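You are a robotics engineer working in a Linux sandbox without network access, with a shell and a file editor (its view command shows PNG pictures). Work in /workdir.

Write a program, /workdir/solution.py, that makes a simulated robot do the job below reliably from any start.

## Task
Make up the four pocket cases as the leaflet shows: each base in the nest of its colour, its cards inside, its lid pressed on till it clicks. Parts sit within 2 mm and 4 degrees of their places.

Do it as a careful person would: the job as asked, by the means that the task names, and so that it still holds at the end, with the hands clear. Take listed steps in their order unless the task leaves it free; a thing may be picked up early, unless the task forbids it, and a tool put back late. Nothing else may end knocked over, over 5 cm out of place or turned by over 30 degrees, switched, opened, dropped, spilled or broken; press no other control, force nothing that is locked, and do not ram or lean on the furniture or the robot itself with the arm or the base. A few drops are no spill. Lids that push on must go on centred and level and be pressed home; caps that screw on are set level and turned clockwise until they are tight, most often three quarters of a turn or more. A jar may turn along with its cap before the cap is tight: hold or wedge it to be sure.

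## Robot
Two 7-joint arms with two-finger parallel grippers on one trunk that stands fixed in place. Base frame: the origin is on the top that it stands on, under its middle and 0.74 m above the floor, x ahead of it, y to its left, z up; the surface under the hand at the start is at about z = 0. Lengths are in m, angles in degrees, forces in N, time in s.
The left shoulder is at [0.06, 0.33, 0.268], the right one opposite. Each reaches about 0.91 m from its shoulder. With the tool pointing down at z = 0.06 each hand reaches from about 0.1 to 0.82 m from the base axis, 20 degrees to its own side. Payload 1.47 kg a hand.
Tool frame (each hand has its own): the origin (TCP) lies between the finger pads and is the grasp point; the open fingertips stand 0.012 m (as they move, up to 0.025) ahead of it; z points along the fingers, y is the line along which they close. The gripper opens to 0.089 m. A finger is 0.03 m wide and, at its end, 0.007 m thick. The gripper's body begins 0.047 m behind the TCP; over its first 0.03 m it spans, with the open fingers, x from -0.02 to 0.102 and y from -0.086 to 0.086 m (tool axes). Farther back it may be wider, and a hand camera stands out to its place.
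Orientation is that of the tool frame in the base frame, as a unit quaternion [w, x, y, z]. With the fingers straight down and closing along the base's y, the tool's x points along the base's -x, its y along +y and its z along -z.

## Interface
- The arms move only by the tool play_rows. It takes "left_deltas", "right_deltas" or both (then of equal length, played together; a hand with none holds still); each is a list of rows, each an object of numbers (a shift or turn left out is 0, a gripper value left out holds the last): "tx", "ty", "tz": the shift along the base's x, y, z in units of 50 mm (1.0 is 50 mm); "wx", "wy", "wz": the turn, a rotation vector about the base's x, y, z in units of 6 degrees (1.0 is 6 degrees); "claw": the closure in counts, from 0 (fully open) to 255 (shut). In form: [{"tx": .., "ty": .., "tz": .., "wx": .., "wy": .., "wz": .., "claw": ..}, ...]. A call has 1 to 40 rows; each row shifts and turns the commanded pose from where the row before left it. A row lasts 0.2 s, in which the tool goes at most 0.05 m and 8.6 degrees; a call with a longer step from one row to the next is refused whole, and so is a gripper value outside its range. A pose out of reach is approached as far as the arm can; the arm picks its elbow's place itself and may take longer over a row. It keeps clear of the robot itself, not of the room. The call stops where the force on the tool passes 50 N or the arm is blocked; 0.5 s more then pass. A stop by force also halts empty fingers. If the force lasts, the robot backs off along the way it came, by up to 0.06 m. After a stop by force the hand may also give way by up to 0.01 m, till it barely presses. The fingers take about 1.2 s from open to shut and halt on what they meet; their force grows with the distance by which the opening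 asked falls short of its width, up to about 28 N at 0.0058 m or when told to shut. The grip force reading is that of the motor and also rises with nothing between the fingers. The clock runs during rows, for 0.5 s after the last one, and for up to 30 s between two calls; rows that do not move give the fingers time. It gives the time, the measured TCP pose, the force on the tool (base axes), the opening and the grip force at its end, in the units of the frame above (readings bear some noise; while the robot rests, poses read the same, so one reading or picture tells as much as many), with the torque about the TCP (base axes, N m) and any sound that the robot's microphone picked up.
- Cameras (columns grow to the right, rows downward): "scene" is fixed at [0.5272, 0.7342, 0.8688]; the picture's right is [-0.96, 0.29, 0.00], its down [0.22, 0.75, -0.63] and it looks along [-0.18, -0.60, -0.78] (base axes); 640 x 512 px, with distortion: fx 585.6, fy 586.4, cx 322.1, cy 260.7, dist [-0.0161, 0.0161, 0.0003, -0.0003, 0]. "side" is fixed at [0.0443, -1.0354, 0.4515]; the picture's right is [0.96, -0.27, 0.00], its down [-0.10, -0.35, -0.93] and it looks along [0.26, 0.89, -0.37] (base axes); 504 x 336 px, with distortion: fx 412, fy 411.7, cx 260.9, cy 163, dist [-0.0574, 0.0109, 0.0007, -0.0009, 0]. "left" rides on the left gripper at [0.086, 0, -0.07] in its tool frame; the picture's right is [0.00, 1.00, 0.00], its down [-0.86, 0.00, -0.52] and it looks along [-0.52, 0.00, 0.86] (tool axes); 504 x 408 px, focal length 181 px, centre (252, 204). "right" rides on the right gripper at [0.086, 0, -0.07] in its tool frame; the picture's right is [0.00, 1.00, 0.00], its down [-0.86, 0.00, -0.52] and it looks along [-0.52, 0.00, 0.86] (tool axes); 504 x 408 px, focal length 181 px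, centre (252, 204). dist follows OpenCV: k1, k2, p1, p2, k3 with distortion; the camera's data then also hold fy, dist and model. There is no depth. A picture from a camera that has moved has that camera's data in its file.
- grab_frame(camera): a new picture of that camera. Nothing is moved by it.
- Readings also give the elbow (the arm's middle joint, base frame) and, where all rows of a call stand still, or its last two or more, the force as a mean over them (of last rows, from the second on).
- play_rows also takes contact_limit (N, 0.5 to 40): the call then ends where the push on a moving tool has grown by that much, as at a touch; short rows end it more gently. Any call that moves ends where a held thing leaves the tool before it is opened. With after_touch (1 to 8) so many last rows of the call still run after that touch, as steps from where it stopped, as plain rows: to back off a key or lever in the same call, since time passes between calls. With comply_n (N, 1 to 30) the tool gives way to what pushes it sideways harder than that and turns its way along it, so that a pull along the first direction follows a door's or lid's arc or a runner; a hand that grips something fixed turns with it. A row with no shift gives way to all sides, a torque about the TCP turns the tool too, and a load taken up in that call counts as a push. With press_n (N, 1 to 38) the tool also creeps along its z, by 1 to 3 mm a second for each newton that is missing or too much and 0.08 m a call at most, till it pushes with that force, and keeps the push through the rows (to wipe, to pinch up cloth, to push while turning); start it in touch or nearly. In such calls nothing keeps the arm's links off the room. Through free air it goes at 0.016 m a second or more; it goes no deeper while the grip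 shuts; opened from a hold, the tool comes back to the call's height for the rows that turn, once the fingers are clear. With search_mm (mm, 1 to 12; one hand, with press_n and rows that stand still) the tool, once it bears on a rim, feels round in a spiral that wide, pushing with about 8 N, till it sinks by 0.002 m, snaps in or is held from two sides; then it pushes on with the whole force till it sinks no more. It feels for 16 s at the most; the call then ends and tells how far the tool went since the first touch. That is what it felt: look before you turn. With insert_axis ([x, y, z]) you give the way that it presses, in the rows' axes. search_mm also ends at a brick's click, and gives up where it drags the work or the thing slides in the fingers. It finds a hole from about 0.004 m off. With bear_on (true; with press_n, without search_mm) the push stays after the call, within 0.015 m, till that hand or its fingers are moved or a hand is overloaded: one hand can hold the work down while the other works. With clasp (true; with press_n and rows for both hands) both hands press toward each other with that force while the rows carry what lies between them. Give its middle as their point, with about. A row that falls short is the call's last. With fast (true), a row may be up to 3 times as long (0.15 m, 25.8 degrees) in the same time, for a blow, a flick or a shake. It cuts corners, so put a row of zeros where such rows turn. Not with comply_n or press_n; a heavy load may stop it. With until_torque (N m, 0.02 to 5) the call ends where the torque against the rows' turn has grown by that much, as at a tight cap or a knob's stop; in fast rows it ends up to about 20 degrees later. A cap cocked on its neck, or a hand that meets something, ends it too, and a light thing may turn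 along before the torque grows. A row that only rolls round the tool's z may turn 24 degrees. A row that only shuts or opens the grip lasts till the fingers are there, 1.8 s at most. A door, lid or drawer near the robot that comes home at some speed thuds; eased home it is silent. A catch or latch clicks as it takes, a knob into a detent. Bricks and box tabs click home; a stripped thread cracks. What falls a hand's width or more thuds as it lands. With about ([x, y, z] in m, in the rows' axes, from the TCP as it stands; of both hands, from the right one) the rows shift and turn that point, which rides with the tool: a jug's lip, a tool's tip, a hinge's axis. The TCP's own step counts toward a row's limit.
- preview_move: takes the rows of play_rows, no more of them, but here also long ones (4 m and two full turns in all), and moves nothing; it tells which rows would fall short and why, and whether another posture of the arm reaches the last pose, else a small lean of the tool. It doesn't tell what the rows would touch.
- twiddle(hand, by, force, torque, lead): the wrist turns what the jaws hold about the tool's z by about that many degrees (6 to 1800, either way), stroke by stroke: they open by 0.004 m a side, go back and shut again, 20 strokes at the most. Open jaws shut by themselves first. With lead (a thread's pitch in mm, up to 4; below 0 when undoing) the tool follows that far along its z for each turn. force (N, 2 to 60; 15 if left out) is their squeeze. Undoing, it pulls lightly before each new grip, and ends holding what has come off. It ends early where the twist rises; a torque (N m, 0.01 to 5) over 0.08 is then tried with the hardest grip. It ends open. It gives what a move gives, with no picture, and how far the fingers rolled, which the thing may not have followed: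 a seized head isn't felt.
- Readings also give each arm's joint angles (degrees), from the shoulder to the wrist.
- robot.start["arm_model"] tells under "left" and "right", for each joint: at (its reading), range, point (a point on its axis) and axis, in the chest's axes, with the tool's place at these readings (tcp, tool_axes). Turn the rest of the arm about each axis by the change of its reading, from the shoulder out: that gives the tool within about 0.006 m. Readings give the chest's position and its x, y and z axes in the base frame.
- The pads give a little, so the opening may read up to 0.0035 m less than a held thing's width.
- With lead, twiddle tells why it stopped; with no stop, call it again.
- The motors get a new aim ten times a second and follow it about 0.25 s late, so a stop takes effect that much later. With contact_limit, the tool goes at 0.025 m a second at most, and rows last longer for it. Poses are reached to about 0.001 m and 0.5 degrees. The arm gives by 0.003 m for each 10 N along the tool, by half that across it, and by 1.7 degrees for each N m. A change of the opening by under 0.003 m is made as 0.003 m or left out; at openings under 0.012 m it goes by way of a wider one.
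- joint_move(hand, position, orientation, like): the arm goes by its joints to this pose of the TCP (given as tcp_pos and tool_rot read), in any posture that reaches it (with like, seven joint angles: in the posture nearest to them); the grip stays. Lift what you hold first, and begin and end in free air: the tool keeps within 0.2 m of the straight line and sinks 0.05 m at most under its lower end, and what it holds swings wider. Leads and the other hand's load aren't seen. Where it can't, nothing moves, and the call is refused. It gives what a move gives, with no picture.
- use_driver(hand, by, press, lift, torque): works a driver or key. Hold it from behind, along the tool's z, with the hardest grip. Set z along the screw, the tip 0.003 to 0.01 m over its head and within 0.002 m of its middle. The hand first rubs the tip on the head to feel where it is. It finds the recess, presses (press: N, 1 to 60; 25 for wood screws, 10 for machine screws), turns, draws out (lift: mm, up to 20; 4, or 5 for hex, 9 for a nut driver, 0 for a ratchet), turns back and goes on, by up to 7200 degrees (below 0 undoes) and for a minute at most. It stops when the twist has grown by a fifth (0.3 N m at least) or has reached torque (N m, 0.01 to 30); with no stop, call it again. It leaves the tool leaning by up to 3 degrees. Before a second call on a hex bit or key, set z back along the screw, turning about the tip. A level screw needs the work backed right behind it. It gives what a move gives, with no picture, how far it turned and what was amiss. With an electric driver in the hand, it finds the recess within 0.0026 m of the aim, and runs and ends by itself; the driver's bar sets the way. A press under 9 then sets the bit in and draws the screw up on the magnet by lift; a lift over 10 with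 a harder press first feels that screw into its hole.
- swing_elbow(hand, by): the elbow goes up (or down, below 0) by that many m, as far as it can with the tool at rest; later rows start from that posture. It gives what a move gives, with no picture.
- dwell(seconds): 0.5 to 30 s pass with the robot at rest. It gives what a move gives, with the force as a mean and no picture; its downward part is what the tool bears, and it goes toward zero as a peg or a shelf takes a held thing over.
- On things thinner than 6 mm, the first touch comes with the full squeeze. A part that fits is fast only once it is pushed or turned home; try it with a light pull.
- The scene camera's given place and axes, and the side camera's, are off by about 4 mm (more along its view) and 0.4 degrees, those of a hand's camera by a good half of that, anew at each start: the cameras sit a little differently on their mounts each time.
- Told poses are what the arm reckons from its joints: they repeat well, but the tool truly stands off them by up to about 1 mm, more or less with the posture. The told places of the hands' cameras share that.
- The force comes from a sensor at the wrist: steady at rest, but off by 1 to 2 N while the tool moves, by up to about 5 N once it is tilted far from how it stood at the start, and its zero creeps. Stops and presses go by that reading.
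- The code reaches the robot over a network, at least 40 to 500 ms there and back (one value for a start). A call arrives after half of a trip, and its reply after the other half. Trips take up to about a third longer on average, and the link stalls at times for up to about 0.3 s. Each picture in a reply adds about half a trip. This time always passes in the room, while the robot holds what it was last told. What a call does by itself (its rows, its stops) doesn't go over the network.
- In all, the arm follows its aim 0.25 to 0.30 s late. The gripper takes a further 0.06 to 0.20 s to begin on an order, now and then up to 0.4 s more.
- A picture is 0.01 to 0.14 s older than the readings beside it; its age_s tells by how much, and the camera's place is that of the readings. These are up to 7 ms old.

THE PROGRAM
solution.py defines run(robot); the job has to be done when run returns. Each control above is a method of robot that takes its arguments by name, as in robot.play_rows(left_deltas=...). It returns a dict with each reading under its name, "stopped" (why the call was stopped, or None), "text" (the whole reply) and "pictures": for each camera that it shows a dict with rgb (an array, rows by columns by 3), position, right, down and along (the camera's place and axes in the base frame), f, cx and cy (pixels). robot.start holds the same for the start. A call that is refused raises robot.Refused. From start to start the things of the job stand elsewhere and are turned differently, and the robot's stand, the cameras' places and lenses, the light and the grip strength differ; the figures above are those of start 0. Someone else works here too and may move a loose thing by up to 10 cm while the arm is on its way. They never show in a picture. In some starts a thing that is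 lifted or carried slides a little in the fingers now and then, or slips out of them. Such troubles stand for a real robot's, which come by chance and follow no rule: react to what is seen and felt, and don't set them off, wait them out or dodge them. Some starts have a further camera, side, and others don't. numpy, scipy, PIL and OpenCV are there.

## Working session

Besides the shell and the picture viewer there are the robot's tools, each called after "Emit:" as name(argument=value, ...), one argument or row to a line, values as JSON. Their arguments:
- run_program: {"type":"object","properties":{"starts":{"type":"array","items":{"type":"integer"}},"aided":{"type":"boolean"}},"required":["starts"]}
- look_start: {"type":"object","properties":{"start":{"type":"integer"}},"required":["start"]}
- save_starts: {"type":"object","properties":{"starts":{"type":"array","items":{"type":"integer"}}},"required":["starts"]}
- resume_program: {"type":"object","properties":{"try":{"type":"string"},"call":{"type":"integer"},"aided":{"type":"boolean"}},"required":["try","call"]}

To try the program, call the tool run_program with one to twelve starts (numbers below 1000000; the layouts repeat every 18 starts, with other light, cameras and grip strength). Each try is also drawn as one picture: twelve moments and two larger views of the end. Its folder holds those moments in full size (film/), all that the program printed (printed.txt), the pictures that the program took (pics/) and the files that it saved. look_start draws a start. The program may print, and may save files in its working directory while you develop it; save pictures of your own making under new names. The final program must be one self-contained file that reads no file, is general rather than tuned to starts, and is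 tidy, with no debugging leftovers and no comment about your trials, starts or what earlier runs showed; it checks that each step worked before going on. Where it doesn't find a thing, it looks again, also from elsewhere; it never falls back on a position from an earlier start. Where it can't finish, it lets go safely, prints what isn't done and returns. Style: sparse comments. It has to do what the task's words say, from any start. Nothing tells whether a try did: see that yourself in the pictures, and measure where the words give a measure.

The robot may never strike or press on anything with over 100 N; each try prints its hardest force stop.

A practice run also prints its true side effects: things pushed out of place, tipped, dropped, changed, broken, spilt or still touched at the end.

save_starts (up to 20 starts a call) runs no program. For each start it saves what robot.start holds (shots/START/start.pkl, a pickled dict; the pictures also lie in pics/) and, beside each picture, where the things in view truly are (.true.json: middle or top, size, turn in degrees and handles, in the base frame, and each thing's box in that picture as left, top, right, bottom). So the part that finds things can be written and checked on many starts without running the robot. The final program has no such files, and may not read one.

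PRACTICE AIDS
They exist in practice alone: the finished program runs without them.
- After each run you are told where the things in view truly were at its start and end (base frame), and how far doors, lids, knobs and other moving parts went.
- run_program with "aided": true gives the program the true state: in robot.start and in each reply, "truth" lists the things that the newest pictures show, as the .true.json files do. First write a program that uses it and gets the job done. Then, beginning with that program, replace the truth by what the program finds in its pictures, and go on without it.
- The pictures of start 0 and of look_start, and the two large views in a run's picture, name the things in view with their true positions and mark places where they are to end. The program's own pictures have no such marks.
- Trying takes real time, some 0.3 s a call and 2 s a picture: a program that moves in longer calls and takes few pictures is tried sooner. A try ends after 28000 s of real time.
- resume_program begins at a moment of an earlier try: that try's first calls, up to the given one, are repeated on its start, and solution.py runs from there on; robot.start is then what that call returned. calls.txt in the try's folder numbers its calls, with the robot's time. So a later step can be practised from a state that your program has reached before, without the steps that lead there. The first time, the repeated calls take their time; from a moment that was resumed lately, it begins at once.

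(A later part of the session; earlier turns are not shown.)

```bash
cd /workdir && ls && wc -l src/*.py && cat src/z_dev.py && cat build.py && cat mock.py
```

```text
__pycache__
a.png
b.png
build.py
dev.py
dims.py
ed.py
exp.py
fit0.py
fitjig.py
fitparts.py
fs.py
lay.py
lg.py
lib0.py
m0.png
m1.png
m2.png
main.py
mock.py
mont.py
pics
pv.py
pv2.py
runs
shots
show.py
slim.py
solution.py
src
start0
t1.py
t10.py
t2.py
t3.py
t4.py
t5.py
t6.py
t7.py
t8.py
t9.py
tc.py
th.py
th2.py
th3.py
th4.py
th5.py
tp.py
ts.py
ts2.py
util.py
worlds.pkl
x1.py
  122 src/a_head.py
  391 src/b_vision.py
  256 src/c_arm.py
  132 src/d_bench.py
  458 src/e_job.py
   32 src/z_dev.py
 1391 total

import pickle, time, os
np.set_printoptions(suppress=True, legacy="1.25")
LOG = []
JITTER = 0
CLOCK = [0.0, time.time()]
import builtins
SAID = []
def say(*a):
    line = " ".join(map(str, ("[%d %.0f]" % (len(LOG), CLOCK[0]), *a))); SAID.append(line)
    if __name__ == "main": builtins.print(line)
def print(*a):
    SAID.append(" ".join(map(str, a)))
    if "made up" not in SAID[-1]: builtins.print(SAID[-1][:150])
def brief(T, k=1):
    e = Rotation.from_matrix(T[:3, :3]).as_euler("ZYX", degrees=True)
    f = "%.4f %.4f %.4f" if k == 1 else "%.1f %.1f %.1f"
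    return "(" + f % tuple(T[:3, 3] * k) + " | %.1f %.1f %.1f)" % tuple(e)
class Logged:
    def __init__(s, r):
        s.r = r; s.start = r.start; s.Refused = r.Refused; LOG.clear(); CLOCK[1] = time.time()
    def __getattr__(s, n):
        def call(**k):
            try: o = getattr(s.r, n)(**k)
            except s.r.Refused as e:
                LOG.append((n, k, str(e))); raise
            LOG.append((n, k, o)); CLOCK[0] = o.get("time_s", CLOCK[0])
            return o
        return call
    def save(s):
        say("real time %.0f cpu %.0f" % (time.time() - CLOCK[1], time.process_time()))
        if type(s.r).__name__ not in ("Mock", "Replay"): pickle.dump((dict(s.start), LOG), open("log.pkl", "wb")); open("say.txt", "w").write("\n".join(SAID) + "\n")
import sys,glob,re
def build(debug):
    s=''.join(open(f).read()+('\n' if i else '\n') for i,f in enumerate(sorted(glob.glob('/workdir/src/[a-y]_*.py')))).rstrip()+'\n'
    if debug: return s+open('/workdir/src/z_dev.py').read()
    return ''.join(l for l in s.splitlines(True) if not l.rstrip().endswith('#D'))
if __name__=='__main__': open('/workdir/solution.py','w').write(build(len(sys.argv)<2 or sys.argv[1]!='final'))
"""A rough offline stand-in for the robot, to shake out logic errors."""
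from dev import *
WORLDS=pickle.load(open('/workdir/worlds.pkl','rb'))
RGB={RED:(150,18,18),BLUE:(20,45,140),GREEN:(25,100,45),BLACK:(18,18,18),WHITE:(205,205,200),YELLOW:(205,180,40),PINK:(205,130,160),TEAL:(50,165,160)}
def quad(x0,x1,y0,y1,z): return np.array([(x0,y0,z),(x1,y0,z),(x1,y1,z),(x0,y1,z)],float)
def boxfaces(l,w,z0,z1,col,l1=None,w1=None):
    a=quad(-l/2,l/2,-w/2,w/2,z0); b=quad(-(l1 or l)/2,(l1 or l)/2,-(w1 or w)/2,(w1 or w)/2,z1)
    return [(np.array([a[i],a[(i+1)%4],b[(i+1)%4],b[i]]),np.array(col)*(.62+.08*(i%2))) for i in range(4)]+[(b,np.array(col))]
def faces(shape,c):
    col=np.array(RGB[c],float); l,w,h=shape.size
    if shape is PACK: return boxfaces(l,w,0,h,col)+[(quad(*BAND_X,-w/2,w/2,h),(170,125,60))]
    if shape is LID: return boxfaces(l,w,0,.023,col)[:4]+boxfaces(l,w,.023,h,col*1.3,l-.006,w-.006)[:4]+[(quad(-l/2+.003,l/2-.003,-w/2+.003,w/2-.003,h),col)]
    inner=[(f[::-1],k*.8) for f,k in boxfaces(l-.0074,w-.0074,.0045,h,col)[:4]]
    rim=boxfaces(l-.0042,w-.0042,h,h,col*1.2,l-.0074,w-.0074)[:4]
    return [(quad(-l/2+.002,l/2-.002,-w/2+.002,w/2-.002,.0045),col*.9)]+inner+boxfaces(l,w,0,.005,col)[:4]+boxfaces(l,w,.005,h,col,l-.0042,w-.0042)[:4]+rim
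class Refused(Exception): pass
class Mock:
    Refused=Refused; offline=True
    def __init__(s,n,seed=0):
        w=WORLDS[n%36]; s.w=w; s.rng=np.random.default_rng(seed); s.t=0; s.cost=0; s.hits=0
        s.parts=[dict(name=k,shape=tshape(k),c=CN[k.split()[0]],T=tpose(t),hand=None) for k,t in w['th'].items() if k!='leaflet']
        s.T={h:T.copy() for h,T in w['hands'].items()}; s.op={h:.0888 for h in s.T}; s.mount={h:s.rng.normal(size=6)*slack(2,2,2,.25,.25,.25) for h in s.T}
        s.tw={h:180+(1 if h=='left' else -1)*w['joints'][h][6] for h in s.T}; s.tw={h:s.twist(h,s.T[h],s.tw[h]) for h in s.T}
        s.bench=Bench(w['jig'],w['leaf']); s.hook=None
        s.start=s.reply(); s.start['pictures']={h:s.render(h) for h in s.T}
    def twist(s,h,T,was):
        wr=T[:2,3]+WRIST*T[:2,2]-SHOULDERS[h]; t=heading(T)-np.degrees(np.arctan2(wr[1],wr[0])); return was+wrap(t-was)
    def ok(s,h,T,tw,was):
        wr=T[:3,3]+WRIST*T[:3,2]-np.r_[SHOULDERS[h],.268]
        o='left' if h=='right' else 'right'
        return np.linalg.norm(wr)<.705 and np.linalg.norm(wr[:2])>.178 and (abs(tw-180)<168 or abs(tw-180)<=abs(was-180)+1) and clearance(transform(T,hand_points(.07)),ROBOT_BOXES)>.003 and np.linalg.norm(T[:2,3]-s.T[o][:2,3])>.17
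    def reply(s,**k):
        d=dict(stopped=None,text='',time_s=s.t,pictures={}); d.update(k)
        for h,T in s.T.items():
            d[h+'_tcp_pos']=(T[:3,3]).round(4).tolist(); d[h+'_tool_rot']=np.roll(Rotation.from_matrix((T@HAND_TO_TOOL)[:3,:3]).as_quat(),1).round(3).tolist()
            d[h+'_opening']=s.op[h]; d[h+'_joint angles']=[0,0,0,0,0,0,round((s.tw[h]-180)*(1 if h=='left' else -1),1)]; d[h+'_ft_force']=[0,0,0]
        return d
    def step(s,T,r):
        T=T.copy(); T[:3,3]+=np.array([r.get(k,0) for k in('tx','ty','tz')])*.05
        T[:3,:3]=Rotation.from_rotvec(np.array([r.get(k,0) for k in('wx','wy','wz')])*6,degrees=True).as_matrix()@T[:3,:3]; return T
    def preview_move(s,left_deltas=None,right_deltas=None):
        h='left' if left_deltas else 'right'; rows=left_deltas or right_deltas; T=s.T[h]; tw=s.tw[h]; s.cost+=.7
        assert len(rows)<=40
        for i,r in enumerate(rows):
            T=s.step(T,r); was=tw; tw=s.twist(h,T,tw)
            if not s.ok(h,T,tw,was): return dict(text=f'would fall short row {i}/{len(rows)}')
        return dict(text='every row is in reach')
    def rest(s,p):
        J=s.w['jig']; R=relative(J,p['T']); z=0
        if clearance(transform(p['T'],part_points(p['shape']))*(1,1,0),[Box(J,JIG_SIZE)])<0:
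            z=.014
            for x,y in NESTS.values():
                if abs(R[0,3]-x)<.0012 and abs(R[1,3]-y)<.0012 and abs(wrap(heading(R),180))<1.5: z=.01
        for q in s.parts:
            if q is not p and not q['hand'] and clearance(transform(p['T'],part_points(p['shape']))*(1,1,0),[Box(q['T'],q['shape'].size)])<0.0 or (q is not p and apart(q['T'],p['T'])<.01):
                top=q['T'][2,3]+q['shape'].size[2]
                if apart(q['T'],p['T'])<(.001 if p['shape'] is PACK else .0022) and p['shape'] is not BASE: top=.0145 if p['shape'] is PACK else .016
                z=max(z,top)
        return z
    def play_rows(s,left_deltas=None,right_deltas=None,contact_limit=None,**kw):
        if 'search_mm' in kw:
            h='left' if left_deltas else 'right'; p=next(p for p in s.parts if p['hand']==h); T0=s.T[h]
            for d in sorted(grid(np.arange(-4,4.1,.5),np.arange(-4,4.1,.5),[0])*MM,key=np.linalg.norm):
                T=frame(*d)@T0; p['T']=T@p['rel']; z=s.rest(p)
                if z<p['T'][2,3]-.002: s.T[h]=raised(T,z-p['T'][2,3]); break
            p['T']=s.T[h]@p['rel']; return s.reply()
        h='left' if left_deltas else 'right'; rows=left_deltas or right_deltas; s.cost+=1.2+.05*len(rows); s.t+=.5
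        assert 1<=len(rows)<=40
        for r in rows:
            assert np.linalg.norm([r.get(k,0) for k in('tx','ty','tz')])<=1 and np.linalg.norm([r.get(k,0) for k in('wx','wy','wz')])*6<=8.6,r
        for r in rows:
            s.t+=.2
            held=next((p for p in s.parts if p['hand']==h),None)
            if 'claw' in r:
                want=.0888*(1-r['claw']/255)
                if held and want>s.op[h]:
                    z=s.rest(held); 
                    if held['T'][2,3]-z>.003: print('MOCK drop',held['name'])
                    held['hand']=None; held['T']=frame(*held['T'][:2,3],z,heading(held['T'])); held=None
                elif want<s.op[h] and not held:
                    for p in s.parts:
                        R=relative(s.T[h],p['T'])
                        if abs(R[1,3])<.02 and apart(s.T[h],p['T'])<.065 and s.T[h][2,3]-.025<p['T'][2,3]+p['shape'].size[2] and want<p['shape'].grip<s.op[h] and abs(wrap(heading(s.T[h])-heading(p['T']),180))<25:
                            p['T']=frame(*(p['T'][:3,3]-R[1,3]*s.T[h][:3,1]),heading(p['T'])+wrap(heading(s.T[h])-heading(p['T']),180)); p['hand']=h; p['rel']=relative(s.T[h],p['T']); held=p
                s.op[h]=held['shape'].grip if held else want
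            T=s.step(s.T[h],r); tw=s.twist(h,T,s.tw[h])
            if not s.ok(h,T,tw,s.tw[h]): print('MOCK fell short',h,brief(T)); return s.reply(stopped='short')
            s.T[h]=T; s.tw[h]=tw
            if s.hook: 
                o=s.hook(s,h,held)
                if o: return s.reply(stopped=o)
            pts=transform(T,hand_points(s.op[h]))
            boxes=[Box(p['T'],p['shape'].size) for p in s.parts if p is not held]+s.bench.leaflet+[s.bench.wall,Box(s.w['jig'],JIG_SIZE),Box(frame(),(4,4,0))]
            if clearance(pts,boxes)<-.0005:
                if contact_limit and not held:
                    while clearance(transform(s.T[h],hand_points(s.op[h])),boxes)<0: s.T[h]=raised(s.T[h],.0005)
                    lid=next((p for p in s.parts if p['shape'] is LID and apart(p['T'],T)<.03 and abs(p['T'][2,3]-.016)<.001 and not p.get('snap')),None)
                    if lid and contact_limit>20: lid['snap']=True; return s.reply(stopped='force changed',heard='snap')
                    return s.reply(stopped='force changed')
                s.hits+=1; print('MOCK hand hits',h,brief(T),[i for i,b in enumerate(boxes) if clearance(pts,[b])<0])
            if held:
                held['T']=T@held['rel']; sink=s.rest(held)-held['T'][2,3]
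                if sink>.0004:
                    if not contact_limit: s.hits+=1; print('MOCK load hits',held['name'],brief(held['T'])); continue
                    s.T[h]=raised(T,sink); held['T']=s.T[h]@held['rel']
                    snap=contact_limit>10 and held['shape'] is LID and abs(held['T'][2,3]-.016)<.001
                    held['snap']=held.get('snap') or snap
                    return s.reply(stopped='force changed',**({'heard':'snap'} if snap else {}))
        return s.reply()
    def swing_elbow(s,hand,by): return s.reply()
    def grab_frame(s,camera): s.cost+=2; return dict(pictures={camera:s.render(camera)})
    def render(s,h):
        told=s.T[h]@frame(*CAMERA_PLACE,pitch=-CAMERA_TILT)@frame(yaw=90,roll=180); C=told@from_vector(s.mount[h]); Ci=np.linalg.inv(C); K=3
        im=np.full((408*K,504*K,3),(110,105,85),np.uint8)
        def draw(P,col,cull=True):
            Q=transform(Ci,P)
            if cull and np.cross(Q[1]-Q[0],Q[2]-Q[1])@Q[0]>0: return
            out=[]
            for a,b in zip(Q,np.roll(Q,-1,0)):
                if a[2]>.01: out.append(a)
                if (a[2]>.01)!=(b[2]>.01): out.append(a+(b-a)*(.01-a[2])/(b[2]-a[2]))
            if len(out)<3: return
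            Q=np.array(out); u=(Q[:,:2]/Q[:,2:]*181+(252,204))*K-.5
            cv2.fillConvexPoly(im,np.round(u*16).astype(np.int32),tuple(float(min(v,255)) for v in col),cv2.LINE_8,4)
        J=s.w['jig']
        draw(transform(J,quad(-.75,.405,-1.,1.,0)),(100,75,57))
        for f,c in boxfaces(.248,.216,0,.014,(170,160,125)): draw(transform(J,f),c)
        a=np.linspace(0,6.283,40)[:-1]
        for c,(x,y) in NESTS.items():
            draw(transform(J,quad(x-.0503,x+.0503,y-.0303,y+.0303,.014)),(150,141,110))
            draw(transform(J,np.c_[x+DOT_RADIUS*np.cos(a),y+DOT_RADIUS*np.sin(a),0*a+.01]),RGB[c]); y=np.sign(y)*STRIPE_Y
            draw(transform(J,quad(x-.04,x+.04,y-.006,y+.006,.014)),RGB[c])
        objs=[(s.w['leaf']@frame(pitch=30),[(np.array([(0,.21,0),(0,-.21,0),(0,-.21,.306),(0,.21,.306)]),(200,200,195))],0)]
        objs+=[(frame(*p),boxfaces(.075,.075,0,.3,(230,230,225)),0) for p in SHOULDERS.values()]+[(frame(),boxfaces(.08,.08,0,.11,(30,30,32)),0)]
        objs+=[(p['T'],faces(p['shape'],p['c']),(1 if p['T'][2,3]>.012 else 0)+(p['shape'] is LID and p['T'][2,3]>.012)+3*bool(p['hand'])) for p in s.parts]
        for T,F,_ in sorted(objs,key=lambda o:(o[2],-np.linalg.norm(o[0][:3,3]-C[:3,3]))):
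            for f,c in F: draw(transform(T,f),c)
        for sd in(-1,1):
            for f,c in boxfaces(.03,.007,0,.05,(15,15,15)): draw(transform(s.T[h]@frame(0,sd*(s.op[h]/2+.0035),-fingertip(s.op[h])),f),c)
        im=cv2.GaussianBlur(cv2.resize(im,(504,408),interpolation=cv2.INTER_AREA).astype('f4'),(0,0),.6)
        im=np.clip(im+s.rng.normal(size=im.shape)*1.5,0,255).astype('u1')
        return dict(rgb=im,position=told[:3,3],right=told[:3,0],down=told[:3,1],along=told[:3,2],f=181.,cx=252.,cy=204.)
    def verdict(s):
        bad=[]
        for p in s.parts:
            case=p['c'] if p['c'] in NESTS else next(k for k,v in CARDS.items() if v==p['c'])
            R=relative(s.w['jig']@frame(*NESTS[case],p['shape'].seat),p['T'])
            if np.linalg.norm(R[:3,3])>.002 or abs(wrap(heading(R),360 if p['shape'] is PACK else 180))>4 or (p['shape'] is LID and not p.get('snap')): bad.append(p['name'])
        return bad
if __name__=='__main__':
    import io,contextlib,traceback
    quiet=len(sys.argv)>2
    for n in map(int,sys.argv[1:]):
        m=Mock(n); t=time.time(); buf=io.StringIO()
        with contextlib.redirect_stdout(buf if quiet else sys.stdout):
            try: run(m)
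            except Exception: traceback.print_exc(file=sys.stdout)
        if quiet:
            open(f'/tmp/mock{n}.txt','w').write(buf.getvalue())
            for l in [l for l in buf.getvalue().splitlines() if not l.startswith('[') and 'made up' not in l][:8]: print('   ',l[:170])
        print('layout',n,'bad',m.verdict(),'hits',m.hits,'calls',len(LOG),'est %.0fs'%m.cost,'robot %.0fs'%m.t,'cpu %.0fs'%(time.time()-t),'looks',buf.getvalue().count('lookout'),'relocs',buf.getvalue().count('==')-12,flush=True)
```

```bash
cd /workdir && cat src/a_head.py && cat src/b_vision.py
```

```text
"""Makes up four pocket cases: bases into their nests, card packs into the bases, lids pressed on."""
import itertools
from collections import namedtuple

import cv2
import numpy as np
from scipy.ndimage import gaussian_filter1d
from scipy.optimize import least_squares
from scipy.spatial import ConvexHull
from scipy.spatial.transform import Rotation

MM = 0.001
DEG = np.pi / 180

(OTHER, HIDDEN, TABLE, BOARD, BAND, RED, BLUE, GREEN, BLACK, WHITE, YELLOW, PINK, TEAL) = range(13)
COLOUR_NAMES = {RED: "red", BLUE: "blue", GREEN: "green", BLACK: "black",
                WHITE: "white", YELLOW: "yellow", PINK: "pink", TEAL: "teal"}

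# The leaflet's order. The jig's x points to the leaflet, as does the banded end of each pack.
CARDS = {RED: WHITE, BLUE: YELLOW, GREEN: PINK, BLACK: TEAL}
NESTS = {RED: (0.062, 0.052), BLUE: (0.062, -0.052), GREEN: (-0.062, 0.052), BLACK: (-0.062, -0.052)}
JIG_SIZE = (0.248, 0.216, 0.014)
NEST_FLOOR = 0.010
DOT_RADIUS = 0.0198
STRIPE_SIZE = (0.080, 0.012)
STRIPE_Y = 0.0951
BAND_X = (0.019, 0.035)
LEAFLET_WIDTH, LEAFLET_SLANT, LEAFLET_LEAN = 0.42, 0.306, 30

# profile: (inset, height) up the side, and likewise the edges that show within the outline on a near
# and a far side; grip: width in the fingers; tip: height of the fingertips above the foot;
# entry and seat: height of the foot where the part meets its place and where it is home; proud: by how much
# it may stand above that when it has been let down.
Shape = namedtuple("Shape", "name size profile near_edges far_edges grip tip entry seat proud")
BASE = Shape("base", (0.0984, 0.0585, 0.017), ((0.0002, 0), (0.0002, 0.005), (0.0019, 0.0163)),
             ((0.0018, 0.0166), (0.0039, 0.017)), ((0.004, 0.0055),), grip=0.055, tip=0.0075, entry=0.014, seat=0.010, proud=0.0013)
PACK = Shape("card pack", (0.090, 0.050, 0.022), ((0, 0), (0, 0.022)),
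             ((0, 0.022),), (), grip=0.050, tip=0.0145, entry=0.027, seat=0.0145, proud=0.0015)
LID = Shape("lid", (0.0983, 0.0584, 0.025), ((0.0003, 0), (0, 0.023), (0.0026, 0.025)),
            ((0.0008, 0.0225),), (), grip=0.059, tip=0.008, entry=0.027, seat=0.015, proud=0.003)

# A hand's frame has its origin at the TCP, z up the wrist and x away from the camera.
HAND_TO_TOOL = np.diag([-1.0, 1.0, -1.0, 1.0])
CAMERA_PLACE = np.array([-0.0858, 0.0, 0.07])
CAMERA_TILT = 31.2
FULL_OPENING = 0.0888
SHOULDERS = {"left": np.array([0.06, 0.33]), "right": np.array([0.06, -0.33])}
SHOULDER_HEIGHT = 0.268
WRIST = 0.247
STRIDE, TURN_STRIDE = 0.045, 8
LOOK_HEIGHT = 0.045


# ---------------------------------------------------------------- geometry

def frame(x=0.0, y=0.0, z=0.0, yaw=0.0, pitch=0.0, roll=0.0):
    pose = np.eye(4)
    pose[:3, :3] = Rotation.from_euler("ZYX", [yaw, pitch, roll], degrees=True).as_matrix()
    pose[:3, 3] = x, y, z
    return pose


def from_vector(vector):
    """Poses from rows of shift and rotation vector."""
    vector = np.asarray(vector, float)
    pose = np.zeros(vector.shape[:-1] + (4, 4))
    pose[..., :3, :3] = Rotation.from_rotvec(vector[..., 3:]).as_matrix()
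    pose[..., :3, 3] = vector[..., :3]
    pose[..., 3, 3] = 1
    return pose


def to_vector(pose):
    return np.r_[pose[:3, 3], Rotation.from_matrix(pose[:3, :3]).as_rotvec()]


def relative(origin, pose):
    return np.linalg.inv(origin) @ pose


def transform(pose, points):
    return points @ np.swapaxes(pose[..., :3, :3], -1, -2) + pose[..., None, :3, 3]


def heading(pose):
    return np.degrees(np.arctan2(-pose[0, 1], pose[1, 1]))


def tilt(pose):
    return np.degrees(np.arccos(np.clip(pose[2, 2], -1, 1)))


def apart(one, other):
    return np.linalg.norm(one[:2, 3] - other[:2, 3])


def wrap(angle, period=360):
    return (angle + period / 2) % period - period / 2


def grid(xs, ys, zs):
    return np.array(list(itertools.product(xs, ys, zs)), float)


def corners(size):
    return grid((-size[0] / 2, size[0] / 2), (-size[1] / 2, size[1] / 2), (0, size[2]))


def circle(radius, z, count):
    angles = np.linspace(0, 2 * np.pi, count, endpoint=False)
    return np.c_[radius * np.cos(angles), radius * np.sin(angles), np.full(count, z)]


def slack(x, y, z, roll, pitch, yaw):
    """How far a pose may be off along and about its own axes, from mm and degrees."""
    return np.array([x * MM, y * MM, z * MM, roll * DEG, pitch * DEG, yaw * DEG])


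def fingertip(opening):
    """How far the fingertips stand ahead of the TCP; the fingers swing on an arc."""
    return np.sqrt(0.055 ** 2 - (0.0355 - (FULL_OPENING - opening) / 2) ** 2) - 0.030


# ---------------------------------------------------------------- pictures

def table_colour(rgb, where, known):
    """The commonest colour among the given pixels, or its present shade if it is known."""
    pixels = rgb[where] + 1
    tints = np.log(pixels[:, ::2] / pixels[:, 1:2])
    if known is None:
        counts, *bins = np.histogram2d(*tints.T, bins=60, range=((0.1, 0.7), (-0.7, -0.1)))
        peak = np.unravel_index(cv2.GaussianBlur(counts, (0, 0), 2).argmax(), counts.shape)
        tint = np.array([bins[0][peak[0]], bins[1][peak[1]]])
    else:
        tint = np.log(known[::2] / known[1])
    alike = pixels[np.abs(tints - tint).max(axis=1) < 0.09]
    if len(alike) < 1500:
        return known
    colour = np.median(alike, axis=0) if known is None else known
    return colour * np.percentile(alike[:, 1], 60) / colour[1]


def label_colours(rgb):
    """Names each pixel of a picture that has been balanced on the table."""
    hue, saturation, value = cv2.split(cv2.cvtColor(rgb, cv2.COLOR_RGB2HSV))
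    hue = (hue + 60) % 360 - 60
    labels = np.full(hue.shape, OTHER, np.uint8)
    labels[(saturation < 0.17) | (value < 36)] = BLACK
    labels[(saturation < 0.17) & (value > 145)] = WHITE
    for label, low, high, least, most, bright in (
            (TABLE, 12, 40, 0.28, 0.70, 36), (BOARD, 30, 65, 0.13, 0.40, 120), (BAND, 29, 41, 0.42, 0.80, 105),
            (RED, -8, 10, 0.33, 1, 24), (PINK, -55, -8, 0.12, 0.65, 70), (YELLOW, 41, 65, 0.45, 1, 60),
            (GREEN, 95, 155, 0.20, 1, 0), (TEAL, 155, 200, 0.20, 1, 50), (BLUE, 205, 250, 0.25, 1, 0)):
        labels[(hue >= low) & (hue < high) & (saturation > least) & (saturation <= most)
               & (value > bright) & (value * saturation > 9)] = label
    return labels


class View:
    """A hand camera's picture, with the pose it was taken from and its pixels named by colour."""

    def __init__(self, picture, hand, opening, mount, table):
        self.rgb = np.asarray(picture["rgb"], np.float32)
        self.focal = picture["f"]
        self.centre = np.array([picture["cx"], picture["cy"]]) - 0.5
        # The camera's axes are told more finely than the tool's, its place less finely.
        axes = Rotation.from_matrix(np.array([picture[k] for k in ("right", "down", "along")]).T).as_matrix()
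        on_hand = frame(*CAMERA_PLACE, pitch=-CAMERA_TILT) @ frame(yaw=90, roll=180)
        self.hand = hand.copy()
        self.hand[:3, :3] = axes @ on_hand[:3, :3].T
        self.told = self.hand @ on_hand
        self.camera = self.told @ from_vector(mount)
        self.blocked = self.finger_mask(opening)
        rows, columns = np.indices(self.blocked.shape)
        spots = self.onto_plane(np.dstack([columns, rows]), 0)
        nearby = (np.abs(spots[..., 0] - 0.33) < 0.35) & (np.abs(spots[..., 1]) < 0.7)
        smooth = cv2.GaussianBlur(self.rgb, (0, 0), 0.8)
        self.table = table_colour(smooth, nearby & ~self.blocked, table)
        shade = np.median(smooth, axis=(0, 1)) + 1 if self.table is None else self.table
        self.labels = label_colours((smooth * (np.array([100, 75, 57]) / shade)).astype(np.float32))
        self.labels[self.blocked] = HIDDEN
        across, down = (cv2.Sobel(np.sqrt(smooth + 4), cv2.CV_32F, dx, 1 - dx) for dx in (1, 0))
        self.gradients = np.dstack([np.sum(a * b, axis=2) * ~self.blocked
                                    for a, b in ((across, across), (across, down), (down, down))])

    def finger_mask(self, opening):
        mask = np.zeros(self.rgb.shape[:2], bool)
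        mask[int(0.8 * len(mask)):] = True
        inner, tip = opening / 2, -fingertip(opening)
        pad = ((inner, tip), (inner + 0.007, tip), (inner, tip + 0.04), (inner + 0.014, tip + 0.04))
        link = ((inner, tip + 0.035), (inner + 0.016, tip + 0.032), (inner + 0.034, tip + 0.05),
                (0.06, 0.075), (0.02, 0.075))
        for side, (outline, half) in itertools.product((-1, 1), ((pad, 0.015), (link, 0.010))):
            points = np.array([(x, side * y, z) for x in (-half, half) for y, z in outline])
            mask |= self.cover(transform(self.hand, points), 3)
        return mask

    def project(self, points):
        local = (points - self.camera[:3, 3]) @ self.camera[:3, :3]
        return local[..., :2] / np.maximum(local[..., 2:], 0.005) * self.focal + self.centre

    def onto_plane(self, pixels, z):
        flat = (pixels - self.centre) / self.focal
        rays = flat @ self.camera[:3, :2].T + self.camera[:3, 2]
        return self.camera[:3, 3] + rays * (z - self.camera[2, 3]) / np.minimum(rays[..., 2:], -0.01)

    def cover(self, points, margin=0):
        """The pixels within the outline of these points."""
        mask = np.zeros(self.rgb.shape[:2], np.uint8)
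        depth = (points - self.camera[:3, 3]) @ self.camera[:3, 2] - 0.01
        ahead, behind = points[depth > 0], points[depth <= 0]
        shares = depth[depth > 0, None] / (depth[depth > 0, None] - depth[depth <= 0])
        cuts = ahead[:, None] + (behind - ahead[:, None]) * shares[..., None]
        if len(ahead):
            pixels = self.project(np.vstack([ahead, cuts.reshape(-1, 3)]))
            cv2.fillConvexPoly(mask, cv2.convexHull(np.round(pixels).astype(np.int32)), 1)
        return cv2.dilate(mask, np.ones((2 * margin + 1,) * 2, np.uint8)) > 0

    def at(self, image, points, outside):
        column, row = np.moveaxis(np.round(self.project(points)).astype(int), -1, 0)
        inside = (row >= 3) & (row < image.shape[0] - 3) & (column >= 3) & (column < image.shape[1] - 3)
        return np.where(inside, image[row * inside, column * inside], outside)

    def label(self, points):
        return self.at(self.labels, points, HIDDEN)

    def blobs(self, mask, z, smallest, largest):
        """The patches of the mask whose area on the plane at z is within bounds, as points on that plane."""
        mask = cv2.morphologyEx(mask.astype(np.uint8), cv2.MORPH_OPEN, np.ones((2, 2), np.uint8))
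        count, patches, stats, _ = cv2.connectedComponentsWithStats(mask, connectivity=4)
        for index in range(1, count):
            if stats[index, cv2.CC_STAT_AREA] >= 25:
                points = self.onto_plane(np.argwhere(patches == index)[:, ::-1], z)
                depth = (points - self.camera[:3, 3]) @ self.camera[:3, 2]
                area = np.sum(depth ** 3) / (self.focal ** 2 * (self.camera[2, 3] - z))
                if smallest < area < largest:
                    yield points

    def normals(self, pose, rows):
        pixels = self.project(transform(pose, rows[:, :3]))
        along = self.project(transform(pose, rows[:, :3] + 1e-5 * rows[:, 3:])) - pixels
        return along[:, ::-1] * (1, -1) / np.linalg.norm(along, axis=1, keepdims=True)

    def edge_strength(self, points, normals):
        """From 0 to 1, how plainly the picture shows an edge with that normal at each point."""
        gradients = cv2.remap(self.gradients, self.project(points).astype(np.float32), None, cv2.INTER_LINEAR)
        nx, ny = normals.T
        slope = np.sqrt(np.abs(np.sum(gradients * np.c_[nx * nx, 2 * nx * ny, ny * ny], axis=-1)))
        return slope / (slope + 6)

    def edges_across(self, pixels, normals, reach):
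        """How far along each normal the strongest nearby edge lies, and whether there is one."""
        steps = np.arange(-reach - 2, reach + 2.01, 0.25)
        lines = pixels[:, None] + normals[:, None] * steps[:, None]
        along = (normals[:, ::-1] * (-1, 1))[:, None]
        profiles = sum(cv2.remap(self.rgb, (lines + k * along).astype(np.float32), None, cv2.INTER_LINEAR)
                       for k in (-1, 0, 1)) / 3
        slope = 4 * np.linalg.norm(gaussian_filter1d(profiles, 2.4, axis=1, order=1), axis=2)
        peaks = (slope >= np.roll(slope, 1, axis=1)) & (slope >= np.roll(slope, -1, axis=1))
        weight = slope * peaks * (np.abs(steps) <= reach) * np.exp(-0.5 * (steps / reach) ** 2)
        best = np.clip(weight.argmax(axis=1), 2, len(steps) - 3)
        before, peak, after = (slope[np.arange(len(best)), best + k] for k in (-2, 0, 2))
        fraction = np.clip(0.5 * (before - after) / np.minimum(before - 2 * peak + after, -1e-6), -1, 1)
        return steps[best] + 0.5 * fraction, weight.max(axis=1) > 2.5


# ---------------------------------------------------------------- fitting models to pictures

Fit = namedtuple("Fit", "pose information support score", defaults=(0,))


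def climb(score, poses, spread, rounds=6, count=250):
    """Random search for the pose of best score, from the given poses on."""
    random = np.random.default_rng(0)
    for step in range(rounds):
        best = poses[np.argsort(-score(poses))[:12]]
        changes = from_vector(random.normal(size=(count, 6)) * spread * 0.7 ** step)
        poses = np.concatenate([best, best[random.integers(len(best), size=count)] @ changes])
    return poses[np.argmax(score(poses))]


def segment(start, end, count):
    """Rows of point and direction along an edge, short of its ends."""
    start, end = np.array(start, float), np.array(end, float)
    points = start + (end - start) * np.linspace(0, 1, count + 2)[1:-1, None]
    return np.hstack([points, np.tile((end - start) / np.linalg.norm(end - start), (count, 1))])


def rectangle(x, y, length, width, z, counts):
    ring = [(x + a * length / 2, y + b * width / 2, z) for a, b in ((-1, -1), (1, -1), (1, 1), (-1, 1))]
    return [segment(ring[i], ring[(i + 1) % 4], counts[i % 2]) for i in range(4)]


def dot_edges(eye):
    radial = circle(1, 0, 20)
    return np.vstack([np.hstack([radial * DOT_RADIUS + (x, y, NEST_FLOOR), np.cross((0, 0, 1), radial)])
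                      for x, y in NESTS.values()])


def jig_edges(eye):
    edges = rectangle(0, 0, *JIG_SIZE, (30, 30))
    for x, y in NESTS.values():
        edges += rectangle(x, np.sign(y) * STRIPE_Y, *STRIPE_SIZE, JIG_SIZE[2], (14, 2))
    return np.vstack([*edges, dot_edges(eye)])


def part_edges(shape, eye):
    """The part's outline as seen from the eye, and the plain edges within it."""
    edges = []
    insets, heights = np.array(shape.profile).T
    for axis, side in itertools.product((0, 1), (-1, 1)):
        beyond = side * eye[axis] - shape.size[axis] / 2
        levels = [shape.profile[np.argmax((-beyond - insets) / np.maximum(eye[2] - heights, MM))]]
        slant = beyond / max(eye[2], MM)
        levels += shape.near_edges if slant > 0.1 else shape.far_edges if slant < -0.4 else ()
        for inset, height in levels:
            ends = np.full((2, 3), float(height))
            ends[:, axis] = side * (shape.size[axis] / 2 - inset)
            ends[:, 1 - axis] = np.array([-1, 1]) * (shape.size[1 - axis] / 2 - 0.004)
            edges.append(segment(*ends, (24 if axis else 18) // (1 if (inset, height) == levels[0] else 2)))
    if shape is PACK:
        edges += [segment((x, -0.022, PACK.size[2]), (x, 0.022, PACK.size[2]), 12) for x in BAND_X]
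    return np.vstack(edges)


def fit_edges(views, pose, edges, spread, reaches=(3, 2, 1.5), covers=(), change=(0, 0, 0, 0, 0, 0)):
    """Refines a pose against the pictures' edges. covers are outlines that stand in front of the thing."""
    masks = [np.any([view.blocked] + [view.cover(points, 3) for points in covers], axis=0) for view in views]
    change = np.array(change, float)
    nudges = from_vector(np.eye(6) * 1e-5)
    for reach in reaches:
        now = pose @ from_vector(change)
        slopes, offsets, seen = [np.zeros((0, 6))], [np.zeros(0)], 0
        for view, mask in zip(views, masks):
            rows = edges(relative(now, view.camera)[:3, 3])
            rows = rows[~view.at(mask, transform(now, rows[:, :3]), True)]
            if len(rows) < 2:
                continue
            pixels = view.project(transform(now, rows[:, :3]))
            normals = view.normals(now, rows)
            offset, found = view.edges_across(pixels, normals, reach)
            moved = view.project(transform(now @ nudges, rows[:, :3])) - pixels
            slopes.append((np.sum(moved * normals, axis=2).T / 1e-5)[found])
            offsets.append(offset[found])
            seen += len(rows)
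        slopes, offsets, step = np.vstack(slopes), np.concatenate(offsets), np.zeros(6)
        for scale in np.geomspace(reach, max(0.35, reach / 5), 6):
            weights = 1 / (1 + ((offsets - slopes @ step) / scale) ** 2)
            information = slopes.T @ (slopes * weights[:, None]) + np.diag(spread ** -2)
            step = np.linalg.solve(information, slopes.T @ (weights * offsets) - change / spread ** 2)
        change += step
    support = np.sum(np.exp(-0.5 * ((offsets - slopes @ step) / 0.5) ** 2)) / max(seen, 30)
    return Fit(pose @ from_vector(change), information, support)


def fit_jig(view, guess):
    """The empty jig's pose from a rough guess; the dots come first, as straight edges can be confused."""
    rough = [fit_edges([view], guess @ frame(*shift), dot_edges, slack(8, 8, 3, 0.3, 0.3, 3), (10, 7, 4, 2)).pose
             for shift in ((0, 0, 0), *circle(0.008, 0, 4))]
    return max((fit_edges([view], pose, jig_edges, slack(5, 5, 5, 1, 1, 1), (3, 2, 1.5)) for pose in rough),
               key=lambda fit: fit.support)


def colour_match(view, poses, shape, colour):
    """For each pose, the shares of the part's area that do and don't show its colour, and the shares
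    of a ring round it that show that colour and that show table or jig."""
    length, width, height = shape.size
    xs, ys = np.linspace(-1, 1, 10) * (length / 2 - 0.003), np.linspace(-1, 1, 5) * (width / 2 - 0.003)
    area = grid(xs, ys, [height])
    if shape is not PACK:
        area = np.vstack([area, grid(xs[::3], ys[::2], [0.002])])
    banded = (shape is PACK) & (area[:, 0] > BAND_X[0]) & (area[:, 0] < BAND_X[1])
    labels = view.label(transform(poses, area))
    right = labels == np.where(banded, BAND, colour)
    wrong = ~right & ~np.isin(labels, (HIDDEN, OTHER, BLACK, WHITE))
    ring = np.vstack(rectangle(0, 0, length + 0.008, width + 0.008, 0, (9, 6)))
    eyes = np.einsum("nij,ni->nj", poses[:, :3, :3], view.camera[:3, 3] - poses[:, :3, 3])
    faces_away = np.sum((eyes[:, None] - ring[:, :3]) * np.cross(ring[:, 3:], (0, 0, 1)), axis=2) < 0
    around = view.label(transform(poses, ring[:, :3] + faces_away[..., None] * (0, 0, height)))
    return (right.mean(axis=1), wrong.mean(axis=1), np.mean(around == colour, axis=1),
            np.isin(around, (TABLE, BOARD)).mean(axis=1))


def colour_score(views, poses, shape, colour):
    matches = (colour_match(view, poses, shape, colour) for view in views)
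    return sum(right - wrong - spill for right, wrong, spill, _ in matches) / len(views)


def fit_part(views, pose, shape, colour, spread, effort=300):
    """Searches round the pose for the best match of edges and colour, and refines it."""
    rows = [part_edges(shape, relative(pose, view.camera)[:3, 3]) for view in views]
    normals = [view.normals(pose, edges) for view, edges in zip(views, rows)]

    def score(poses):
        strength = np.mean([view.edge_strength(transform(poses, edges[:, :3]), across).mean(axis=1)
                            for view, edges, across in zip(views, rows, normals)], axis=0)
        return strength + 0.3 * colour_score(views, poses, shape, colour)

    changes = np.random.default_rng(0).normal(size=(4 * effort, 6)) * spread
    changes *= np.linspace(0, 1, len(changes))[:, None] ** 0.5
    best = climb(score, pose @ from_vector(changes), 0.3 * spread, 5, effort)
    fit = fit_edges(views, pose, lambda eye: part_edges(shape, eye), spread, (1.5, 1.25, 1),
                    change=to_vector(relative(pose, best)))
    return fit._replace(score=score(fit.pose[None])[0])


def shows(view, pose, shape, colour):
    right, wrong, spill, ground = (share[0] for share in colour_match(view, pose[None], shape, colour))
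    return right > 0.5 and wrong < 0.25 and spill < 0.3 and ground > 0.25


def poses_over(points, z, count=400):
    """Level poses of any heading, spread over the points."""
    random = np.random.default_rng(0)
    vectors = np.zeros((count, 6))
    vectors[:, :2] = points[random.integers(len(points), size=count), :2]
    vectors[:, 2] = z
    vectors[:, 5] = random.uniform(-np.pi, np.pi, count)
    return from_vector(vectors)


def find_parts(view, colour, ignored):
    """Parts of this colour that lie flat on the table, each as a fit for every shape it may have."""
    shapes = (BASE, LID) if colour in NESTS else (PACK,)
    area = shapes[0].size[0] * shapes[0].size[1]
    mask = (view.labels == colour) & ~ignored
    found = []
    for points in view.blobs(mask, 0.015, 0.25 * area, 6 * area):
        for _ in range(2):
            if len(points) < 25 or min(np.linalg.norm(points[0, :2] - s) for s in SHOULDERS.values()) > 0.9:
                break
            pose = climb(lambda poses: colour_score([view], poses, shapes[-1], colour),
                         poses_over(points, 0), slack(8, 8, 0, 0, 0, 14))
            if not shows(view, pose, shapes[-1], colour):
                break
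            found.append({shape: fit_part([view], pose, shape, colour, slack(5, 4, 0.3, 0.03, 0.03, 3), 120)
                          for shape in shapes})
            rest = points[~view.at(view.cover(transform(pose, corners(shapes[-1].size)), 3), points, True)]
            points = rest if len(rest) > 0.2 * len(points) else []
    return found


def find_jig(views):
    """The jig's pose, from pairs of its coloured dots or stripes."""
    marks, wanted = [], []
    for colour, (x, y) in NESTS.items():
        stripe = grid(x + np.linspace(-0.034, 0.034, 6), [np.sign(y) * STRIPE_Y], [JIG_SIZE[2]])
        dot = grid((x - 0.011, x + 0.011), (y - 0.011, y + 0.011), [NEST_FLOOR])
        marks += [stripe, dot]
        wanted += [colour] * (len(stripe) + len(dot))
    marks += [grid((-0.118, 0, 0.118), np.linspace(-0.09, 0.09, 5), [JIG_SIZE[2]])]
    marks, wanted = np.vstack(marks), np.array(wanted + [BOARD] * 15)

    def score(view, poses):
        labels = view.label(transform(poses, marks))
        return np.mean(np.where(labels == wanted, 1, -0.5 * (labels != HIDDEN)), axis=1)

    found = []
    for view in views:
        spots = [(colour, points[:, :2].mean(axis=0)) for colour in NESTS
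                 for points in view.blobs(view.labels == colour, 0.012, 0.0005, 0.002)]
        guesses = []
        for ((first, p), (second, q)), on_stripes in itertools.product(itertools.combinations(spots, 2), (0, 1)):
            a, b = (np.array(NESTS[c]) * (1, STRIPE_Y / 0.052 if on_stripes else 1) for c in (first, second))
            if first != second and abs(np.linalg.norm(q - p) - np.linalg.norm(b - a)) < 0.012:
                yaw = np.degrees(np.arctan2(*(q - p)[::-1]) - np.arctan2(*(b - a)[::-1]))
                guesses.append(frame(*(p + q) / 2, yaw=yaw) @ frame(*-(a + b) / 2))
        if guesses:
            pose = climb(lambda poses: score(view, poses), np.array(guesses), slack(4, 4, 0, 0, 0, 2), 4, 100)
            found.append((score(view, pose[None])[0], view, pose))
    best, view, pose = max(found, key=lambda entry: entry[0], default=(0, None, None))
    if best < 0.4:
        return None
    return fit_edges([view], pose, jig_edges, slack(9, 9, 0.01, 0.001, 0.001, 3), (4, 3, 2)).pose


def find_leaflet(views, jig):
    """The middle of the leaflet's lower edge, with x pointing away from the jig."""
    half = LEAFLET_WIDTH / 2
    face = frame(pitch=LEAFLET_LEAN)
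    along, up = np.linspace(-half, half, 22)[1:-1], np.linspace(0.01, 0.1, 8)
    margin = transform(face, np.vstack([grid([0], along, [0.005, 0.011]), grid([0], (0.006 - half, half - 0.006), up)]))
    beyond = np.vstack([grid([-0.007], along, [0]), transform(face, grid([0], (-half - 0.01, half + 0.01), up))])

    def score(poses):
        total = 0
        for view in views:
            inner, outer = view.label(transform(poses, margin)), view.label(transform(poses, beyond))
            total += np.mean((inner == WHITE) + 0.7 * (inner == BLACK) - (inner == TABLE), axis=1)
            total += np.mean((outer == TABLE) * 1.0 - (outer == WHITE) - 0.7 * (outer == BLACK), axis=1)
        return total

    guesses = grid(np.arange(0.13, 0.4, 0.008), np.arange(-0.3, 0.31, 0.04), np.arange(-24, 25, 4) * DEG)
    poses = jig @ from_vector(np.insert(guesses, [2, 2, 2], 0, axis=1))
    pose = climb(score, poses, slack(4, 15, 0, 0, 0, 2))
    return pose if score(pose[None])[0] > 1 else None


def calibrate(sightings, jig, mount):
    """The jig's pose and the camera's offset on its mount that best explain one hand's views of the jig."""
    scatter = np.diag(slack(0.4, 0.4, 0.4, 0.06, 0.06, 0.06) ** 2)
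    weights = [np.linalg.cholesky(np.linalg.inv(np.linalg.inv(information) + scatter)).T
               for _, _, information in sightings]

    def errors(x):
        place = frame(x[0], x[1], yaw=x[2] / DEG)
        misses = [weight @ to_vector(relative(place, told @ from_vector(x[3:]) @ seen))
                  for weight, (told, seen, _) in zip(weights, sightings)]
        return np.concatenate(misses + [x[3:] / slack(3, 3, 3, 0.4, 0.4, 0.4)])

    x = least_squares(errors, np.r_[jig[:2, 3], heading(jig) * DEG, mount], x_scale=MM, loss="soft_l1", f_scale=2).x
    return frame(x[0], x[1], yaw=x[2] / DEG), x[3:]
```

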